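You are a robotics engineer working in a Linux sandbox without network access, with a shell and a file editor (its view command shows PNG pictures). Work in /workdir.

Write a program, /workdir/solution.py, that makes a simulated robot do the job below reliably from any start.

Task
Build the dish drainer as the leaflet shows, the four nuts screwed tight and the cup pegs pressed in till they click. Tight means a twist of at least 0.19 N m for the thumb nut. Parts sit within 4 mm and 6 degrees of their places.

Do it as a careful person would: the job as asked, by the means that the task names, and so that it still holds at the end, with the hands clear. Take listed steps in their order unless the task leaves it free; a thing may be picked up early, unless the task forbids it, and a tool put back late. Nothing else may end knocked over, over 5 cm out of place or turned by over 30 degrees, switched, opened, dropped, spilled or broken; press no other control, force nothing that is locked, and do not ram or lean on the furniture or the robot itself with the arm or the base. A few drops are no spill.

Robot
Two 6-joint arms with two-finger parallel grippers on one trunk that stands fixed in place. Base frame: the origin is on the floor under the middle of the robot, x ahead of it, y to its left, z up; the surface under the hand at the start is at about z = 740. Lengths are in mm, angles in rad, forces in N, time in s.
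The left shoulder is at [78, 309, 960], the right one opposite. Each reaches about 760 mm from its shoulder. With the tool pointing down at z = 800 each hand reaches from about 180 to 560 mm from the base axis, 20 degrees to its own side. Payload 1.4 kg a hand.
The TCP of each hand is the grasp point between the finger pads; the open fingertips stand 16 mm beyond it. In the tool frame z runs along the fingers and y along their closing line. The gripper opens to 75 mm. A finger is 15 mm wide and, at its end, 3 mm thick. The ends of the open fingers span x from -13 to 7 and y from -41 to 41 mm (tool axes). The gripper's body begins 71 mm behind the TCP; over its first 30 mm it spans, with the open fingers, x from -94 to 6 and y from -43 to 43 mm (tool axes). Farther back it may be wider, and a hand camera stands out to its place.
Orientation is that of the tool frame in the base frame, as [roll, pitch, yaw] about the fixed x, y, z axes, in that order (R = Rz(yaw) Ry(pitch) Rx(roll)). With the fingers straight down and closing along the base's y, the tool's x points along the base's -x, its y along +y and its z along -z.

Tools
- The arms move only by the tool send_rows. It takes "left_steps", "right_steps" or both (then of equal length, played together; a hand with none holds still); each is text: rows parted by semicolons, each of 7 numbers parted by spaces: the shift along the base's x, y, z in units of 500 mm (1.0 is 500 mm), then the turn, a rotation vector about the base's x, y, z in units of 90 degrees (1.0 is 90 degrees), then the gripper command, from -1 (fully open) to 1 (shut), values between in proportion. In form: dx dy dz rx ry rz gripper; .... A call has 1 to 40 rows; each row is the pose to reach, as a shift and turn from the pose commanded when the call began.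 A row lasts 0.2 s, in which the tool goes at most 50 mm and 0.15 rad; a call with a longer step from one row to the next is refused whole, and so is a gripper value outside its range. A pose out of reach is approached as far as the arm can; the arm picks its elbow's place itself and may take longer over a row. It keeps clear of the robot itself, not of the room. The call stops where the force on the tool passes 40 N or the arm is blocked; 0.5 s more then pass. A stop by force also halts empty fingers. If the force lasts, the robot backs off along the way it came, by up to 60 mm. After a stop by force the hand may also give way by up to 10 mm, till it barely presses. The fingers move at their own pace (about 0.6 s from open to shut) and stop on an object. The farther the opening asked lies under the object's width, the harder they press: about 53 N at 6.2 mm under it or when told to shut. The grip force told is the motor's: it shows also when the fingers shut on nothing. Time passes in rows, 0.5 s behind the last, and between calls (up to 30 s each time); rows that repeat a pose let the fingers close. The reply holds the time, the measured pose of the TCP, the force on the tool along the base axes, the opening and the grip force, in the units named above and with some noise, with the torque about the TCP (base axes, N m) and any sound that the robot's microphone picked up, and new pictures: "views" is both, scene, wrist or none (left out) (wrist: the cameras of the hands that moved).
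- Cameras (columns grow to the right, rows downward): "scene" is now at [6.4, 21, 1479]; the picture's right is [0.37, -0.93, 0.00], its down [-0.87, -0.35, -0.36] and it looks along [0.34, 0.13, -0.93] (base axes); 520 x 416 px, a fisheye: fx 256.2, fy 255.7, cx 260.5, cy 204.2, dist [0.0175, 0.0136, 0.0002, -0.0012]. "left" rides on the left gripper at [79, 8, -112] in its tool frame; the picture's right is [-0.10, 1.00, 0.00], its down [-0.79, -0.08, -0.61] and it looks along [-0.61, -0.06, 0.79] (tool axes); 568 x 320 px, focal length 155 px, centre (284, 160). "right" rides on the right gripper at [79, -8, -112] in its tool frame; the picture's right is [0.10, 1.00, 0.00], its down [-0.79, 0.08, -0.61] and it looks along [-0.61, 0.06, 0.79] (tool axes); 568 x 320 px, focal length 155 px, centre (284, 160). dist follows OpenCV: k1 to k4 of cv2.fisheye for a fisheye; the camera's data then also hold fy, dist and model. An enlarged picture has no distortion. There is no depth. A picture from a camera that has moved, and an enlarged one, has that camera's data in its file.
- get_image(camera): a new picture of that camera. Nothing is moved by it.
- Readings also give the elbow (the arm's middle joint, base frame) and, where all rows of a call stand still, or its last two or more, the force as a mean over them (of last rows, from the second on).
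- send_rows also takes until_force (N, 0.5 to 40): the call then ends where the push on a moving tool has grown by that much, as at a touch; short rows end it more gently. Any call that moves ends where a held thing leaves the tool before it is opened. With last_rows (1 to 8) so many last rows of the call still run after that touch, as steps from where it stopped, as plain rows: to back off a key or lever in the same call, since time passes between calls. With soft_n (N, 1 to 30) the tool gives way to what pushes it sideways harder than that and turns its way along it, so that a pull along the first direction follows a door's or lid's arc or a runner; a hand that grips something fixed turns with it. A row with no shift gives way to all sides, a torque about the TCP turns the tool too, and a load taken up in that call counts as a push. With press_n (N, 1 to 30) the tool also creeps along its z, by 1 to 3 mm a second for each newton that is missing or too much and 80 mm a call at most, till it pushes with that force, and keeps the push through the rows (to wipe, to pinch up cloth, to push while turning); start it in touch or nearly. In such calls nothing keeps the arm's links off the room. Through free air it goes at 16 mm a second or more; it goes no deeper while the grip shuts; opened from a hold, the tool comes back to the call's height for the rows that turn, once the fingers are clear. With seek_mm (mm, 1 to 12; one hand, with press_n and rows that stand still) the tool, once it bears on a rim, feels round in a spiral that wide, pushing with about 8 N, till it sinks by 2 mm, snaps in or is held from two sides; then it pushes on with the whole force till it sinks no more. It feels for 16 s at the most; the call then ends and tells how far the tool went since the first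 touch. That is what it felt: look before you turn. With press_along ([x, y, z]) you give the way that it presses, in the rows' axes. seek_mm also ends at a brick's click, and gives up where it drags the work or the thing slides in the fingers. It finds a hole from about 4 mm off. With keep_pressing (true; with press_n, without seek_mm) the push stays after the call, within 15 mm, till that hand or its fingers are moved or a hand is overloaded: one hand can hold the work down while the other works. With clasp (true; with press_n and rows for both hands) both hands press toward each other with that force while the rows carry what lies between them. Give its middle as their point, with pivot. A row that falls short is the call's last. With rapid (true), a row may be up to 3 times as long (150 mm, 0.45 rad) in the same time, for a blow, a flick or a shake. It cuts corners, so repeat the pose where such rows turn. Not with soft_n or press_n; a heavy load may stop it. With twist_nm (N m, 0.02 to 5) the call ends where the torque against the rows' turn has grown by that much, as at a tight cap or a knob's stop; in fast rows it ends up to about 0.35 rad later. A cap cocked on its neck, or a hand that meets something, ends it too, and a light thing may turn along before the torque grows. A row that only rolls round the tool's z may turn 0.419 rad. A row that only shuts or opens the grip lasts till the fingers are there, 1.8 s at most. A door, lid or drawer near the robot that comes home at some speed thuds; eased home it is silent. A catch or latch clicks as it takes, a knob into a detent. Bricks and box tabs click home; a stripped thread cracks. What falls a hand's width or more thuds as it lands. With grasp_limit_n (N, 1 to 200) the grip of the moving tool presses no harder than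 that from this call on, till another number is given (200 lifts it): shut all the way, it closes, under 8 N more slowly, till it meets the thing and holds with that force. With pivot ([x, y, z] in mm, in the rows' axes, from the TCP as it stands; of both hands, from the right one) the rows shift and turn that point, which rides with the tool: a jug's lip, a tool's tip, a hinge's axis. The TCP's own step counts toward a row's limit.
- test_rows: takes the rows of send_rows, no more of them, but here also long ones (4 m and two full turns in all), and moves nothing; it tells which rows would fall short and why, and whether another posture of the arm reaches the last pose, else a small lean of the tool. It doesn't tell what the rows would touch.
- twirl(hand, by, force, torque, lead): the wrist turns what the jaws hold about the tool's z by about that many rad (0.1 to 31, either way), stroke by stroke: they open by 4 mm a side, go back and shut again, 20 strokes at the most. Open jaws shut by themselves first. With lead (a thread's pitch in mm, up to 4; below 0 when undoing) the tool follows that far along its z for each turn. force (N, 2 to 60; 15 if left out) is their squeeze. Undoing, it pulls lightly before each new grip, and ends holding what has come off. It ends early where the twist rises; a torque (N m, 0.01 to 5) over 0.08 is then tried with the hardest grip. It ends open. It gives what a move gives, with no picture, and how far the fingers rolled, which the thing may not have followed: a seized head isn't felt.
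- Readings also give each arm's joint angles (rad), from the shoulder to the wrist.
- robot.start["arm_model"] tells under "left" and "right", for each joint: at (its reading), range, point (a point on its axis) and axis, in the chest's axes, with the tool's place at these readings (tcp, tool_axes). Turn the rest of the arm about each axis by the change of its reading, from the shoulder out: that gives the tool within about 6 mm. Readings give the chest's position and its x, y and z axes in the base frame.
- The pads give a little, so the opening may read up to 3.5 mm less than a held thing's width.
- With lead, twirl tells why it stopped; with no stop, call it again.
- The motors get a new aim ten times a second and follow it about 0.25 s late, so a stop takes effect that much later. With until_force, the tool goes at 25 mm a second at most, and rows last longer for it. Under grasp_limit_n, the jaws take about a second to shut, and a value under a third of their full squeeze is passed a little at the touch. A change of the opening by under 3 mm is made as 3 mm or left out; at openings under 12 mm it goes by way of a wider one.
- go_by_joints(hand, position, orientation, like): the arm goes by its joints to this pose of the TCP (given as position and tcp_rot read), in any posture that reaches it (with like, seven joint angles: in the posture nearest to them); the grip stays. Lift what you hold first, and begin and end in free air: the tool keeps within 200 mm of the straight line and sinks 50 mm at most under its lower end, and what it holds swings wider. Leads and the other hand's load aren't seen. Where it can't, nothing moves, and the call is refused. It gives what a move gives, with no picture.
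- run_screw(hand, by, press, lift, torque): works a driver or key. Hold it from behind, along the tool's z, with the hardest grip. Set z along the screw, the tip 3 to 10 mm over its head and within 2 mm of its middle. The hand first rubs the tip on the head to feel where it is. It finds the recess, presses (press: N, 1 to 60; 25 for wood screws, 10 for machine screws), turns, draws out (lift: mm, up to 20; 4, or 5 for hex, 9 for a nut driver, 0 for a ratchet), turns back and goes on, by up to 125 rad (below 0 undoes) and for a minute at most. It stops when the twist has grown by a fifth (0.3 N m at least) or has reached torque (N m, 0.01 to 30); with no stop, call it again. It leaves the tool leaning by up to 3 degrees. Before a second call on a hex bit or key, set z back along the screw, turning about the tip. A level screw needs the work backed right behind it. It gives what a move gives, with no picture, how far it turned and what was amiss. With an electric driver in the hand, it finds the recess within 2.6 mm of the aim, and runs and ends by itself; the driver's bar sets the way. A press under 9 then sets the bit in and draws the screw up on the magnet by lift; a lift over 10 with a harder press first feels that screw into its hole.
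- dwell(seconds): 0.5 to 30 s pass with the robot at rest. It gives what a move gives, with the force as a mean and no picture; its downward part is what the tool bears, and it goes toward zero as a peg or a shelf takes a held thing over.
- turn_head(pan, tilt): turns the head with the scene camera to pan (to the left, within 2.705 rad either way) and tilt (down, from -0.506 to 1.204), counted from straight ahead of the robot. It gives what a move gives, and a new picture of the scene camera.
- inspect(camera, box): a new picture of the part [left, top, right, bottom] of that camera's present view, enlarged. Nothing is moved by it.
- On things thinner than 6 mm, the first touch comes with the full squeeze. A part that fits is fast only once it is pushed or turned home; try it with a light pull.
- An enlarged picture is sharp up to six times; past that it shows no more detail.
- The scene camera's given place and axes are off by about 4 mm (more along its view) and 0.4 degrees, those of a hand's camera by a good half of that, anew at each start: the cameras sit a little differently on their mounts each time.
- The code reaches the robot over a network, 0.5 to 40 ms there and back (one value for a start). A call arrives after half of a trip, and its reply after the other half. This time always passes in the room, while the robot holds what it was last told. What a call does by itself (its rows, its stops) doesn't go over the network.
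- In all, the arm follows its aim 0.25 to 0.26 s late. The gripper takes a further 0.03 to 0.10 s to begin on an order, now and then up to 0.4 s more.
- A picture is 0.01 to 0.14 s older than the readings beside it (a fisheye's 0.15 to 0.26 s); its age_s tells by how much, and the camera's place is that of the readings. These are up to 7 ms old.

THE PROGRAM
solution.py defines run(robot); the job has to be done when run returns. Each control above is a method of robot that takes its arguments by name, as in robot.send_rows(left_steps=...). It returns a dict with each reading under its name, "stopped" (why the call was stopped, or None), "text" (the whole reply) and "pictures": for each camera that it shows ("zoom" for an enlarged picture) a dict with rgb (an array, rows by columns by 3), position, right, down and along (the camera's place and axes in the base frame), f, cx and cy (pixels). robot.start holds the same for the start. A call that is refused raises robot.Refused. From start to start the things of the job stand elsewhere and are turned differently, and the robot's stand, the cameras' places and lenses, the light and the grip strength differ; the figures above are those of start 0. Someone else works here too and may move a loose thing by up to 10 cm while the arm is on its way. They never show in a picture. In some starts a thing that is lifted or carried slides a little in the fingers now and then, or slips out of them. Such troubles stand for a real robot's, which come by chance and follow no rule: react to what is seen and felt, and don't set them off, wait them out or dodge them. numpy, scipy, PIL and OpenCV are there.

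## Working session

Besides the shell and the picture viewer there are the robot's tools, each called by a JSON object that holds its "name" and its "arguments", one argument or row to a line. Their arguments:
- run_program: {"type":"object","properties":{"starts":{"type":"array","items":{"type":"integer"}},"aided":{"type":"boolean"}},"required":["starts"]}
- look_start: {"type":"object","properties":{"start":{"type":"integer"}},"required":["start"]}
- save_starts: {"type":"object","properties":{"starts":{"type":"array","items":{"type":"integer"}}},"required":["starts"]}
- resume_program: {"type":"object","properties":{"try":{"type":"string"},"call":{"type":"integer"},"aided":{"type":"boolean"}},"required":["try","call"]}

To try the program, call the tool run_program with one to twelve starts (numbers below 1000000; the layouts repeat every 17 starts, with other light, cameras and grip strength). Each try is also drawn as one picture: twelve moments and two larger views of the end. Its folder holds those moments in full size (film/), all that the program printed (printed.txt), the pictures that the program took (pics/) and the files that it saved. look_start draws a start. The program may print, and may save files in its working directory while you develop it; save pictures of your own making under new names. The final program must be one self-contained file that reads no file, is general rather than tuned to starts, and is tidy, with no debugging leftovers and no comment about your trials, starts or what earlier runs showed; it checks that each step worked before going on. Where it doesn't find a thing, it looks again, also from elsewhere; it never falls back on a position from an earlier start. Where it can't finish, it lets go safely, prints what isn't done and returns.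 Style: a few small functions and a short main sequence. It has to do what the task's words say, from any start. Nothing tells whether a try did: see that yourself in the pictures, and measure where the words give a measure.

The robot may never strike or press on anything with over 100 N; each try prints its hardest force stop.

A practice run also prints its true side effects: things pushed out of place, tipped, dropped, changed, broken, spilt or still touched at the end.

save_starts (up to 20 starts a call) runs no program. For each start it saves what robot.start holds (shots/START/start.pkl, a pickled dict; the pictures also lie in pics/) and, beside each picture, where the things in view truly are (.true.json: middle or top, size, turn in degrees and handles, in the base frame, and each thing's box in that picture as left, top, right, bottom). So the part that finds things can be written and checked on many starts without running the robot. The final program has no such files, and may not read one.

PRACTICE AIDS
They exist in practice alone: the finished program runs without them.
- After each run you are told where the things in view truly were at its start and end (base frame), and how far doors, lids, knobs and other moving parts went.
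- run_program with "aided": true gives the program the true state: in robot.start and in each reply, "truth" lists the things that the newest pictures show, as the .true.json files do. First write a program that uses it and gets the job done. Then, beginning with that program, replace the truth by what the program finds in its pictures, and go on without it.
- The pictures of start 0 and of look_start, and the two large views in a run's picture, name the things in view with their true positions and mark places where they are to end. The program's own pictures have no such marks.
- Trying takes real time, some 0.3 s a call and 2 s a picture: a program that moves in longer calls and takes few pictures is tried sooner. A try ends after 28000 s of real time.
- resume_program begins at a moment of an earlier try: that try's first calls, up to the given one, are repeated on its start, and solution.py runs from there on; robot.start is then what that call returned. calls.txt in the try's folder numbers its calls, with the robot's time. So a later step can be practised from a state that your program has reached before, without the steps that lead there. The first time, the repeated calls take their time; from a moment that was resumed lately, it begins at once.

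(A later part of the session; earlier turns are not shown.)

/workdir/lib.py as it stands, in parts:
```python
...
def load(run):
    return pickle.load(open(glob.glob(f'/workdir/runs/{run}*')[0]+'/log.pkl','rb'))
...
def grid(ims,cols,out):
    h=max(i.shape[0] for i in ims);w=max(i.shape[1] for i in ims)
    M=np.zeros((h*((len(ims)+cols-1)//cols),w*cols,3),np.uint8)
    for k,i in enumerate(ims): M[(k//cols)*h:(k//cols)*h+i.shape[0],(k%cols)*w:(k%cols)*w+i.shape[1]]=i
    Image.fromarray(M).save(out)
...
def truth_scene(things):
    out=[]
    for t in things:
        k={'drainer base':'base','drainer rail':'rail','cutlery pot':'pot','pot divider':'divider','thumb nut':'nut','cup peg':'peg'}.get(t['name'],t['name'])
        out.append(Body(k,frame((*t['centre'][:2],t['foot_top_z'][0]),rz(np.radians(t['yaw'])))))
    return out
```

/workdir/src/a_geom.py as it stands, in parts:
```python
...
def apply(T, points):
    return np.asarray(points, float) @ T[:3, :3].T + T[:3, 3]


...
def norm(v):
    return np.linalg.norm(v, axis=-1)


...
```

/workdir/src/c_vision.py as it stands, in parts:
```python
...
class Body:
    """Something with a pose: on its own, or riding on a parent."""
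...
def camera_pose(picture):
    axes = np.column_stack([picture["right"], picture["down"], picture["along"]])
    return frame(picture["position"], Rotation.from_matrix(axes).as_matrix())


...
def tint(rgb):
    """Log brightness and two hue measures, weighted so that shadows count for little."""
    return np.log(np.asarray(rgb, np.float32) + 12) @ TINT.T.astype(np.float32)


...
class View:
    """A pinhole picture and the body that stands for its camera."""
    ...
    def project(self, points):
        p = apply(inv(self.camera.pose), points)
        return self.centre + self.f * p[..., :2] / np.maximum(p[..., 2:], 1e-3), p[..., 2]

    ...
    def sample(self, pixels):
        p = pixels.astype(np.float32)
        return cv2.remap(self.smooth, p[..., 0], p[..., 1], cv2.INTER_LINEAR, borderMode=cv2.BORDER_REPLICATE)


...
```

View /workdir/v/a.png

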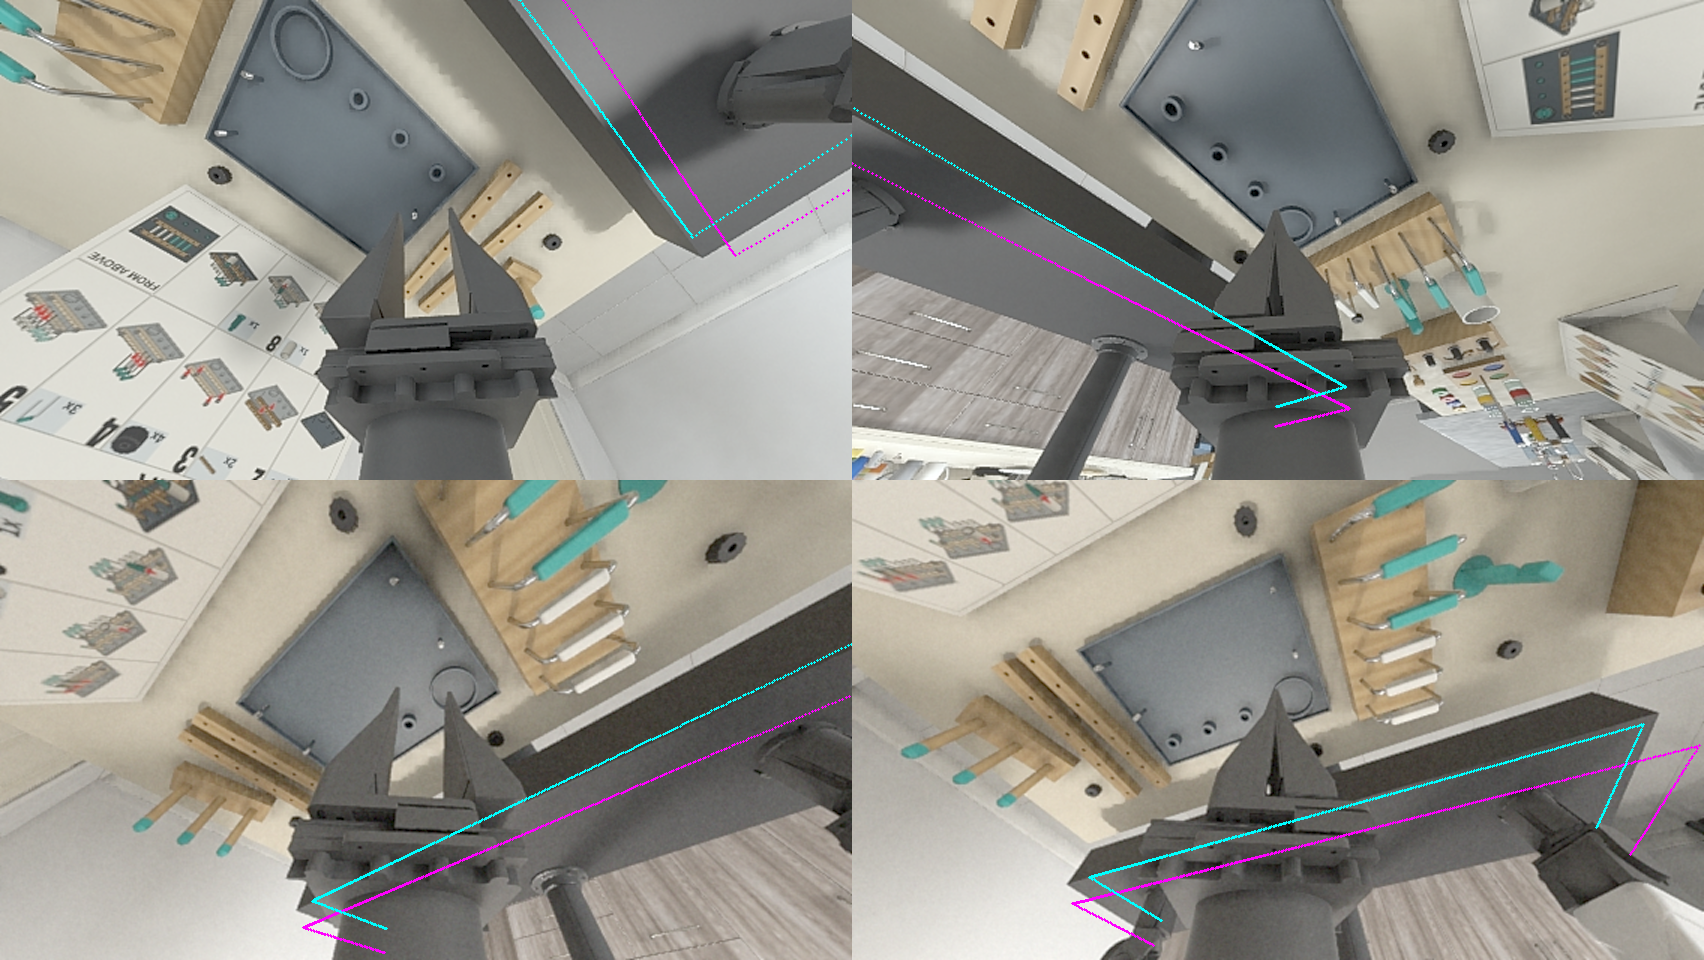

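```bash
cd /workdir
cat > t11.py <<'E'
from lib import *
GRID=3.
X,Y=np.mgrid[100:1000:GRID,-750:750:GRID]; P=np.dstack([X,Y,np.full_like(X,740)])
ims=[]
for d in sorted(glob.glob('runs/022_*'))+['runs/021_start14']:
    L=pickle.load(open(d+'/log.pkl','rb'))
    Z=[r['pictures']['zoom'] for n,k,r in L if n=='inspect']
    M=np.zeros(P.shape,np.float32); best=np.zeros(P.shape[:2])
    for z in Z:
        v=View(z,Body('camera',camera_pose(z))); px,_=v.project(P); s=np.minimum(px,v.size-1-px).min(-1)
        m=s>best; M[m]=v.sample(px)[m]; best[m]=s[m]
    t=tint(M); core=(X>330)&(X<700)&(abs(Y)<450)
    t0=np.median(t[core],0); dd=t-t0
    plain=(norm(dd[...,1:])<.2)&(dd[...,0]>-.6)&(best>0)
    sm=lambda a:cv2.GaussianBlur(a.astype(np.float32),(0,0),12)
    dd-=sm(dd*plain[...,None])/(sm(plain)[...,None]+.02)
    import json
    T=json.load(open(f'shots/{int(d[-2:])%17}/pics/000_scene.true.json'))
    S=truth_scene(T); out=[]
    for k,p in (('base',(0,30,8)),('rail',(0,0,20)),('nut',(0,0,8)),('pot',(0,0,30)),('divider',(0,0,20)),('low hoop',(0,0,82)),('tall hoop',(0,0,117))):
        b=[b for b in S if b.kind==k]
        if b:
            q=apply(b[0].pose,p); c=v.camera.place; q=c+(q-c)*(740-c[2])/(q[2]-c[2]); out.append(f'{k[:4]} {dd[int((q[0]-100)/3),int((q[1]+750)/3)]}')
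    print(d[-2:],t0,*out)
    ims.append(np.clip(128+np.dstack([dd[...,1]*250,dd[...,0]*120,dd[...,2]*250]),0,255).astype(np.uint8)[::-1,::-1])
grid(ims,3,'v/a.png')
E
python t11.py
```

```text
Traceback (most recent call last):
  File "/workdir/t11.py", line 19, in <module>
    S=truth_scene(T); out=[]
  File "/workdir/lib.py", line 34, in truth_scene
    k={'drainer base':'base','drainer rail':'rail','cutlery pot':'pot','pot divider':'divider','thumb nut':'nut','cup peg':'peg'}.get(t['name'],t['name'])
                                                                                                                                      ~^^^^^^^^
TypeError: string indices must be integers, not 'str'
```

View /workdir/v/a.png

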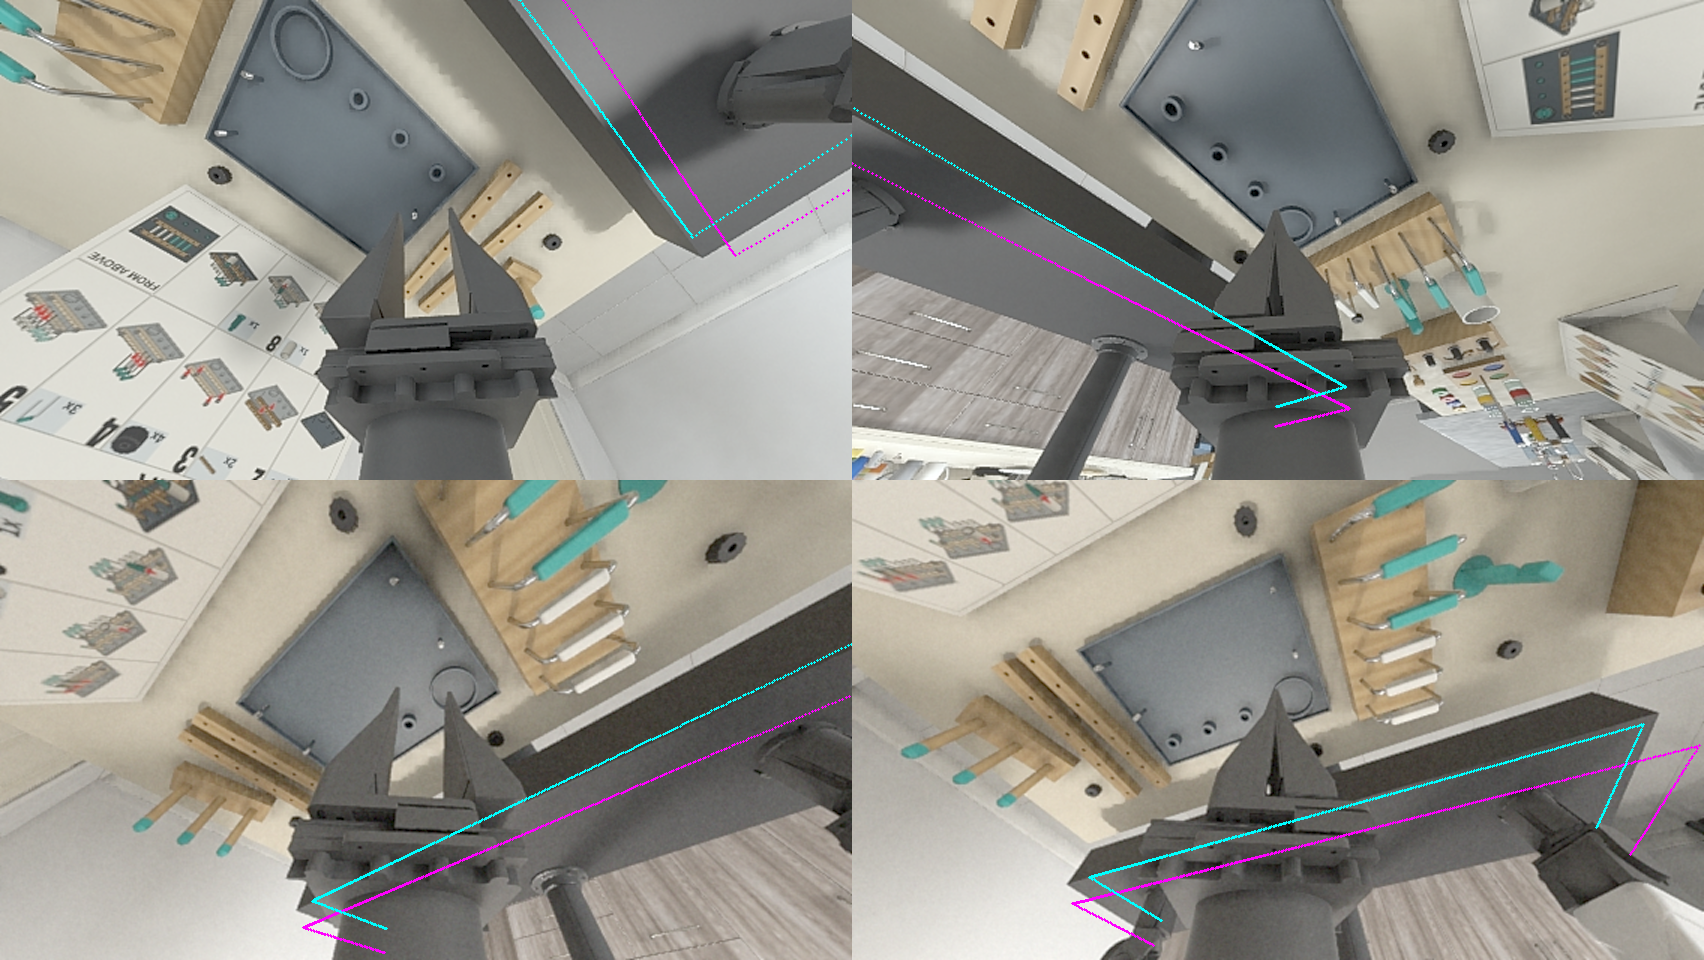

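```bash
cd /workdir && python - <<'E'
s=open('t11.py').read()
s=s.replace("    T=json.load(open(f'shots/{int(d[-2:])%17}/pics/000_scene.true.json'))\n","    T=L[0][2]['truth']\n")
open('t11.py','w').write(s)
E
python t11.py && python -c "
from PIL import Image
i=Image.open('/workdir/v/a.png'); print(i.size)"
```

```text
17 [4.76 0.19 0.12] base [-0.53 -0.52 -0.04] rail [-0.28  0.69  0.09] nut [-2.05 -0.34 -0.04] pot [ 0.18 -0.07 -0.03] divi [-0.67 -1.47  0.88] low  [ 0.25 -0.13 -0.01] tall [-0.34 -1.61  0.92]
19 [5.1  0.43 0.05] base [-0.48 -0.52 -0.03] rail [-0.01  0.59  0.11] nut [-1.22 -0.04 -0.01] pot [ 0.15 -0.08 -0.03] divi [-0.8  -1.46  0.86] low  [ 0.02 -0.08 -0.03] tall [-0.74 -1.58  0.95]
20 [4.85 0.34 0.04] base [-0.52 -0.53 -0.02] rail [-0.25  0.71  0.11] nut [-1.22 -0.21 -0.04] pot [ 0.2  -0.09 -0.01] divi [-0.69 -1.35  0.8 ] low  [ 0.01 -0.06 -0.  ] tall [-0.58 -1.57  0.96]
23 [4.9  0.5  0.07] base [-0.44 -0.5  -0.06] rail [-0.06  0.62  0.08] nut [-1.28 -0.18 -0.06] pot [ 0.14 -0.08 -0.02] divi [-0.85 -1.44  0.8 ] low  [ 0.31 -0.19 -0.03] tall [-0.29 -1.57  0.88]
24 [4.65 0.27 0.07] base [-0.45 -0.51 -0.06] rail [0.02 0.63 0.08] nut [-1.05 -0.26 -0.07] pot [ 0.12 -0.05 -0.02] divi [-0.61 -1.26  0.73] low  [ 0.35 -0.19 -0.04] tall [-0.31 -1.38  0.78]
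25 [4.56 0.26 0.09] base [-0.49 -0.53 -0.05] rail [-0.    0.61  0.08] nut [-0.98 -0.21 -0.08] pot [-0.73 -0.1  -0.01] divi [-0.63 -1.5   0.9 ] low  [ 0.4  -0.18 -0.03] tall [-0.4 -1.6  0.9]
27 [4.87 0.4  0.12] base [-0.49 -0.49 -0.05] rail [0.01 0.6  0.11] nut [-1.1  -0.27 -0.1 ] pot [ 0.14 -0.08 -0.02] divi [-0.8  -1.51  0.86] low  [ 0.27 -0.17 -0.05] tall [-0.45 -1.57  0.87]
32 [4.77 0.31 0.06] base [-0.43 -0.51 -0.05] rail [-0.13  0.68  0.08] nut [-1.19 -0.27 -0.1 ] pot [ 0.16 -0.08 -0.02] divi [-0.79 -1.5   0.85] low  [ 0.32 -0.18 -0.03] tall [-0.34 -1.57  0.9 ]
14 [4.76 0.27 0.07] base [-0.52 -0.52 -0.06] rail [-0.14  0.67  0.07] nut [-1.12 -0.23 -0.06] pot [ 0.14 -0.08 -0.03] divi [-0.71 -1.3   0.82] low  [ 0.29 -0.12 -0.03] tall [-0.4  -1.5   0.87]
(1500, 900)
```

```bash
cd /workdir && ls -la . src v | head -100
```

```text
.:
total 216
drwxr-xr-x  8 agent agent  4096 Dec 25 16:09 .
drwxr-xr-x 22 root  root   4096 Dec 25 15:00 ..
-rw-r--r--  1 agent agent  1662 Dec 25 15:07 arm0.py
-rw-r--r--  1 agent agent  1771 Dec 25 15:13 arm1.py
-rw-r--r--  1 agent agent  6380 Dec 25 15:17 ba.py
-rw-r--r--  1 agent agent   408 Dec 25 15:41 dev.py
-rw-r--r--  1 agent agent  6965 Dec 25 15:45 dev2.py
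-rw-r--r--  1 agent agent  2128 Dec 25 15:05 exp1.py
-rw-r--r--  1 agent agent  1582 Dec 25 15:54 exp10.py
-rw-r--r--  1 agent agent   860 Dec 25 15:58 exp11.py
-rw-r--r--  1 agent agent   386 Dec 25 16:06 exp12.py
-rw-r--r--  1 agent agent  1215 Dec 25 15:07 exp2.py
-rw-r--r--  1 agent agent   647 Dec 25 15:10 exp3.py
-rw-r--r--  1 agent agent   988 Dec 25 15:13 exp4.py
-rw-r--r--  1 agent agent   206 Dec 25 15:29 exp5.py
-rw-r--r--  1 agent agent   630 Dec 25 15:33 exp6.py
-rw-r--r--  1 agent agent   891 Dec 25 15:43 exp7.py
-rw-r--r--  1 agent agent   747 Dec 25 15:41 exp8.py
-rw-r--r--  1 agent agent  1624 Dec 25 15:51 exp9.py
-rw-r--r--  1 agent agent  1914 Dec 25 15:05 kin.py
-rw-r--r--  1 agent agent  1813 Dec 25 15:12 lib.py
-rw-r--r--  1 agent agent   675 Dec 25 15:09 meas.py
-rwxr-xr-x  1 agent agent   185 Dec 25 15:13 mk.sh
-rw-r--r--  1 agent agent   688 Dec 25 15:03 mont.py
drwxr-xr-x  2 agent agent  4096 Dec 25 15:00 pics
drwxr-xr-x 35 agent agent  4096 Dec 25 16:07 runs
drwxr-xr-x 19 agent agent  4096 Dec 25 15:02 shots
-rw-r--r--  1 agent agent 37141 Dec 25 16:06 solution.py
drwxr-xr-x  2 agent agent  4096 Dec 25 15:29 src
drwxr-xr-x  3 agent agent  4096 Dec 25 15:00 start0
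-rw-r--r--  1 agent agent   929 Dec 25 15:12 t1.py
-rw-r--r--  1 agent agent  1857 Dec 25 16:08 t10.py
-rw-r--r--  1 agent agent  1374 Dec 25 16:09 t11.py
-rw-r--r--  1 agent agent  1560 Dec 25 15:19 t2.py
-rw-r--r--  1 agent agent   327 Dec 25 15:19 t3.py
-rw-r--r--  1 agent agent  1005 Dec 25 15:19 t4.py
-rw-r--r--  1 agent agent   955 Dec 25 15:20 t5.py
-rw-r--r--  1 agent agent  1586 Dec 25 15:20 t6.py
-rw-r--r--  1 agent agent  1857 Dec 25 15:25 t7.py
-rw-r--r--  1 agent agent   399 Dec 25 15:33 t8.py
-rw-r--r--  1 agent agent  2285 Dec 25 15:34 t9.py
drwxr-xr-x  2 agent agent  4096 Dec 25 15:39 v

src:
total 40
drwxr-xr-x 2 agent agent  4096 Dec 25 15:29 .
drwxr-xr-x 8 agent agent  4096 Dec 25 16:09 ..
-rw-r--r-- 1 agent agent  3926 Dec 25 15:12 a_geom.py
-rw-r--r-- 1 agent agent  6630 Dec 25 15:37 b_shapes.py
-rw-r--r-- 1 agent agent 11231 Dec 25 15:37 c_vision.py
-rw-r--r-- 1 agent agent  7595 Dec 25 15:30 d_hand.py

v:
total 14400
drwxr-xr-x 2 agent agent    4096 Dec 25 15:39 .
drwxr-xr-x 8 agent agent    4096 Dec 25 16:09 ..
-rw-r--r-- 1 agent agent    9545 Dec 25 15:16 007_start0.pkl
-rw-r--r-- 1 agent agent    9545 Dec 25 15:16 007_start13.pkl
-rw-r--r-- 1 agent agent    9545 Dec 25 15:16 007_start9.pkl
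-rw-r--r-- 1 agent agent    1408 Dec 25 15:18 P.pkl
-rw-r--r-- 1 agent agent 1933892 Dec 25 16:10 a.png
-rw-r--r-- 1 agent agent 3777834 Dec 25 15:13 b.png
-rw-r--r-- 1 agent agent 1079441 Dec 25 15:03 c.png
-rw-r--r-- 1 agent agent  131812 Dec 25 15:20 err.pkl
-rw-r--r-- 1 agent agent 1455849 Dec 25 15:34 f1.png
-rw-r--r-- 1 agent agent 1472767 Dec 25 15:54 m.png
-rw-r--r-- 1 agent agent  303977 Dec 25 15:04 s0.png
-rw-r--r-- 1 agent agent  300534 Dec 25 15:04 s1.png
-rw-r--r-- 1 agent agent  243124 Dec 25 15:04 s10.png
-rw-r--r-- 1 agent agent  291505 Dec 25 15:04 s11.png
-rw-r--r-- 1 agent agent  317192 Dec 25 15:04 s12.png
-rw-r--r-- 1 agent agent  262345 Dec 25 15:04 s13.png
-rw-r--r-- 1 agent agent  248196 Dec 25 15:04 s14.png
-rw-r--r-- 1 agent agent  279806 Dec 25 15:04 s15.png
-rw-r--r-- 1 agent agent  290743 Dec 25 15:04 s16.png
-rw-r--r-- 1 agent agent  283158 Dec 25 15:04 s2.png
-rw-r--r-- 1 agent agent  300300 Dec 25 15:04 s3.png
-rw-r--r-- 1 agent agent  319817 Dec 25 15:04 s4.png
-rw-r--r-- 1 agent agent  256779 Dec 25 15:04 s5.png
-rw-r--r-- 1 agent agent  263749 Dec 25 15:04 s6.png
-rw-r--r-- 1 agent agent  264767 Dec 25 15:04 s7.png
-rw-r--r-- 1 agent agent  254203 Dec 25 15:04 s8.png
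-rw-r--r-- 1 agent agent  281317 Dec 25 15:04 s9.png
-rw-r--r-- 1 agent agent   22484 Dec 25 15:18 state.pkl
```

```bash
cd /workdir && cat src/a_geom.py src/b_shapes.py
```

```text
import itertools

import cv2
import numpy as np
from scipy import ndimage
from scipy.spatial import ConvexHull
from scipy.spatial.transform import Rotation

TABLE_Z = 740.0
UP = np.array([0.0, 0.0, 1.0])
SIDE = {"left": 1, "right": -1}


class Trouble(Exception):
    """A step did not work out."""


# ---------------------------------------------------------------- poses

def frame(position=(0, 0, 0), rotation=None):
    T = np.eye(4)
    T[:3, 3] = position
    if rotation is not None:
        T[:3, :3] = rotation
    return T


def rot(vector):
    return Rotation.from_rotvec(vector).as_matrix()


def rotvec(matrix):
    return Rotation.from_matrix(matrix[:3, :3]).as_rotvec()


def rx(a):
    c, s = np.cos(a), np.sin(a)
    return np.array([[1, 0, 0], [0, c, -s], [0, s, c]])


def ry(a):
    c, s = np.cos(a), np.sin(a)
    return np.array([[c, 0, s], [0, 1, 0], [-s, 0, c]])


def rz(a):
    c, s = np.cos(a), np.sin(a)
    return np.array([[c, -s, 0], [s, c, 0], [0, 0, 1]])


def inv(T):
    return frame(-T[:3, :3].T @ T[:3, 3], T[:3, :3].T)


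def apply(T, points):
    return np.asarray(points, float) @ T[:3, :3].T + T[:3, 3]


def shifted(T, shift):
    return frame(T[:3, 3] + shift, T[:3, :3])


def turned(T, vector, about):
    R = rot(vector)
    return frame(about + R @ (T[:3, 3] - about), R @ T[:3, :3])


def nudged(T, step):
    """T moved by six numbers along and about its own axes."""
    return T @ frame(step[:3], rot(step[3:]))


def gap(A, B):
    """The six numbers that nudge A to B."""
    D = inv(A) @ B
    return np.r_[D[:3, 3], rotvec(D)]


def on_table(x, y, yaw=0.0):
    return frame((x, y, TABLE_Z), rz(yaw))


def yaw_of(T):
    return np.arctan2(T[1, 0], T[0, 0])


def norm(v):
    return np.linalg.norm(v, axis=-1)


def unit(v):
    return v / np.maximum(norm(v), 1e-9)[..., None]


def wrap(a, period=2 * np.pi):
    return (a + period / 2) % period - period / 2


# ---------------------------------------------------------------- arm kinematics

UPPER_ARM, FOREARM, FOREARM_BEND = 264.0, np.hypot(245, 60), np.arctan2(60, 245)
WRIST_DROP, WRIST_TO_TCP = 74.0, np.array([44.0, 0.0, 166.3])
JOINT_RANGE = np.array([[-2.58, 3.01], [-1.53, 2.05], [0.035, 3.05], [-1.535, 1.535], [0.035, 3.1], [-2.059, 2.059]])
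DOWN = np.diag([-1.0, 1.0, -1.0])


def shoulder(hand):
    return np.array([60.0, 300.0 * SIDE[hand], 960.0])


def chain(hand, q):
    """A point on each joint's axis, the axes, and the tool's pose."""
    s, quarter = SIDE[hand], np.pi / 2
    R1 = rz(-s * q[0])
    R2 = R1 @ ry(q[1])
    R3 = R2 @ ry(q[2] - quarter)
    R4 = R3 @ ry(q[3] - quarter)
    R5 = R4 @ rx(s * (q[4] - quarter))
    R6 = R5 @ rz(s * q[5]) @ DOWN
    points = np.cumsum([shoulder(hand), R1[:, 0] * 20, R2[:, 2] * UPPER_ARM, R3 @ (245, 0, 60),
                        -R4[:, 2] * WRIST_DROP, np.zeros(3)], axis=0)
    axes = np.array([-s * UP, R1[:, 1], R1[:, 1], R1[:, 1], s * R4[:, 0], s * R5[:, 2]])
    return points, axes, frame(points[5] + R6 @ WRIST_TO_TCP, R6)


def joints_for(hand, T):
    """The joint angles, elbow up, that give the tool's pose T; None if it is too far."""
    s = SIDE[hand]
    wrist = T[:3, 3] - T[:3, :3] @ WRIST_TO_TCP - shoulder(hand)
    heading = np.arctan2(wrist[1], wrist[0])
    M = rz(-heading) @ T[:3, :3] @ DOWN
    pitch, roll = np.arctan2(M[0, 2], M[2, 2]), -np.arcsin(np.clip(M[1, 2], -1, 1))
    r = np.hypot(wrist[0], wrist[1]) - 20 + WRIST_DROP * np.sin(pitch)
    z = wrist[2] + WRIST_DROP * np.cos(pitch)
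    c = (r * r + z * z - UPPER_ARM ** 2 - FOREARM ** 2) / (2 * UPPER_ARM * FOREARM)
    if abs(c) > 1:
        return None
    bend = np.arccos(c)
    lift = np.arctan2(r, z) - np.arctan2(FOREARM * np.sin(bend), UPPER_ARM + FOREARM * c)
    elbow = bend + FOREARM_BEND
    return np.array([-s * heading, lift, elbow, pitch - lift - elbow + np.pi, s * roll + np.pi / 2,
                     s * np.arctan2(M[1, 0], M[1, 1])])


# ---------------------------------------------------------------- shapes of the kit (mm, foot at z = 0)

COLOURS = {"table": (165, 152, 128), "tray": (60, 68, 77), "wood": (160, 118, 66), "hole": (38, 26, 14),
           "pit": (22, 25, 28), "teal": (30, 135, 122), "white": (180, 176, 172), "steel": (150, 145, 142),
           "black": (30, 30, 30), "robot": (55, 53, 52), "rim": (72, 80, 90)}
PAINT = {name: i for i, name in enumerate(COLOURS)}


class Solid:
    """A convex piece of a part. Its outline is matched in pictures if it is traced."""

    def __init__(self, points, paint, traced=True, bulk=True):
        self.paint, self.traced, self.bulk = PAINT[paint], traced, bulk
        hull = ConvexHull(np.asarray(points, float))
        self.planes, face = np.unique(hull.equations.round(4) + 0.0, axis=0, return_inverse=True)
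        face = face.ravel()
        edges = [(*np.delete(hull.simplices[i], k), face[i], face[j]) for i, others in enumerate(hull.neighbors)
                 for k, j in enumerate(others) if i < j and face[i] != face[j]]
        edges = np.array(edges)
        self.ends, self.faces = hull.points[edges[:, :2]], edges[:, 2:]
        self.corners = hull.points[hull.vertices]
        self.centre = (self.corners.min(0) + self.corners.max(0)) / 2
        self.radius = norm(self.corners - self.centre).max()


def corners(x, y, z):
    return np.array(list(itertools.product(x, y, z)), float)


def lathe(x, y, profile, sides=24):
    """Points of a round body about an upright axis, from (radius, height) pairs."""
    a = np.arange(sides) * 2 * np.pi / sides
    grow = 2 / (1 + np.cos(np.pi / sides))
    return np.vstack([np.c_[x + grow * r * np.cos(a), y + grow * r * np.sin(a), np.full(sides, z)] for r, z in profile])


def spot(x, y, z, radius, paint="hole", traced=True):
    """The mouth of a hole."""
    return Solid(lathe(x, y, [(radius, z - 0.02), (radius, z + 0.02)], 16), paint, traced, bulk=False)


def rod(a, b, radius, sides=12):
    a, b = np.array(a, float), np.array(b, float)
    axis = unit(b - a)
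    u = unit(np.cross(axis, (1, 0, 0) if abs(axis[0]) < 0.9 else (0, 1, 0)))
    ring = lathe(0, 0, [(radius, 0)], sides) @ np.array([u, np.cross(axis, u), axis])
    return np.vstack([a + ring, b + ring])


def rounded_box(x, y, z, r):
    steps = [(0, 1, 1), (0.3, 0.3, 1)]
    cuts = {p for step in steps for p in itertools.permutations(step)}
    return np.vstack([corners(*[(lo + r * c, hi - r * c) for (lo, hi), c in zip((x, y, z), cut)]) for cut in cuts])


FLOOR, RIM_TOP, STUD_TOP, SOCKET_TOP, RING_TOP = 8.0, 16.0, 40.0, 24.0, 18.0
RAIL_Y, STUD_X = (78.0, -2.0), 125.0
SOCKETS = [(-110.0, -66.0), (-45.0, -66.0), (20.0, -66.0)]
RING = (100.0, -66.0)
HOOP_X = [-85.0, -51.0, -17.0, 17.0, 51.0, 85.0]
RAIL_HEIGHT, NUT_HEIGHT, HOOP_SPAN = 20.0, 12.0, 80.0
HOLDER_TOP, PEG_HOLDER_TOP = 34.0, 20.0


def base_shape():
    solids = [Solid(corners((-150, 150), (-110, 110), (0, FLOOR)), "tray", False)]
    for s in (-1, 1):
        solids.append(Solid(corners((-150, 150), (s * 106, s * 110), (0, RIM_TOP)), "tray"))
        solids.append(Solid(corners((s * 146, s * 150), (-110, 110), (0, RIM_TOP)), "tray"))
        for y in RAIL_Y:
            solids.append(Solid(lathe(s * STUD_X, y, [(3, FLOOR), (3, 28)], 12), "tray", False))
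            solids.append(Solid(lathe(s * STUD_X, y, [(3, 28), (3, STUD_TOP - 1), (2, STUD_TOP)], 16), "steel"))
    for x, y in SOCKETS:
        solids += [Solid(lathe(x, y, [(11, FLOOR), (11, SOCKET_TOP - 1)]), "tray", False), spot(x, y, SOCKET_TOP - 1, 6.3, "pit")]
    return solids + [Solid(lathe(*RING, [(33, FLOOR), (33, RING_TOP)]), "tray", False)]


def rail_shape():
    holes = [spot(x, 0, z, 3.4) for x in [-STUD_X, STUD_X] + HOOP_X for z in (0, RAIL_HEIGHT)]
    return [Solid(corners((-140, 140), (-12, 12), (0, RAIL_HEIGHT)), "wood")] + holes


def nut_shape():
    return [Solid(lathe(0, 0, [(12.85, 0), (12.85, NUT_HEIGHT)]), "black")]


def hoop_shape(height, paint):
    solids, wire = [Solid(rounded_box((-6, 6), (-27.6, 27.6), (height - 13, height), 2), paint)], height - 6.5
    for s in (-1, 1):
        y = s * HOOP_SPAN / 2
        bend = [(0, y, wire - 10), (0, y - s * 3, wire - 3), (0, y - s * 10, wire), (0, y - s * 13, wire)]
        solids.append(Solid(rod((0, y, 0), bend[0], 2.5), "steel"))
        solids += [Solid(rod(a, b, 2.5, 6), "steel", False) for a, b in zip(bend, bend[1:])]
    return solids


def peg_shape():
    return [Solid(lathe(0, 0, [(6, 0), (6, 14)]), "wood"), Solid(lathe(0, 0, [(8, 14), (8, 85)]), "wood"),
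            Solid(lathe(0, 0, [(8.3, 85), (8.3, 95.5), (4.6, 99.3)]), "teal")]


def pot_shape():
    return [Solid(lathe(0, 0, [(28, 0), (28, 80)], 36), "white")]


def divider_shape():
    return [Solid(lathe(0, 0, [(23.4, 0), (23.4, 3.7)], 32), "teal"),
            Solid(corners((-20.6, 20.6), (-1.3, 1.3), (3, 73.5)), "teal"),
            Solid(rounded_box((-10.6, 10.6), (-5.7, 5.7), (73.5, 99), 2), "teal")]


def hoop_holder_shape():
    holes = [spot(42 * (i - 2.5), s * HOOP_SPAN / 2, HOLDER_TOP, 3.4, traced=False) for i in range(6) for s in (-1, 1)]
    return [Solid(corners((-125, 125), (-55, 55), (0, HOLDER_TOP)), "wood")] + holes


def peg_holder_shape():
    return [Solid(corners((-80, 80), (-30, 30), (0, PEG_HOLDER_TOP)), "wood")]


def finger_shape(s):
    """One finger, in the tool frame, with its pad at y = 0."""
    sections = [((-3.6, 3.2), 1.5, 16), ((-7, 6), 2.5, 14.8), ((-27, 5.3), 7.6, -11), ((-48.5, 6.3), 24.5, -53),
                ((-40, 5), 12, -22), ((-94, 6), 20, -42), ((-94, 6), 24, -58)]
    cuts = [corners(x, (0, s * thick), (z,)) for x, thick, z in sections]
    return [Solid(np.vstack(cuts[:3]), "robot"), Solid(np.vstack(cuts[2:4]), "robot"), Solid(np.vstack(cuts[4:]), "robot", False)]


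def palm_shape():
    """The gripper's body, the wrist behind it and the camera on its rod."""
    return [Solid(corners((-94, 6), (-48, 48), (-85, -55)), "robot", False),
            Solid(lathe(-44, 0, [(32, -200), (32, -85)], 12), "robot", False),
            Solid(corners((-44, 80), (-12, 12), (-128, -118)), "robot", False),
            Solid(corners((0, 26), (-22, 22), (-13, 13)) @ ry(0.91).T + (80, 0, -113), "robot", False)]


SHAPES = {"base": base_shape(), "rail": rail_shape(), "nut": nut_shape(), "tall hoop": hoop_shape(121, "teal"),
          "low hoop": hoop_shape(86, "white"), "peg": peg_shape(), "pot": pot_shape(), "divider": divider_shape(),
          "hoop holder": hoop_holder_shape(), "peg holder": peg_holder_shape(),
          "finger+": finger_shape(1), "finger-": finger_shape(-1), "palm": palm_shape()}
```

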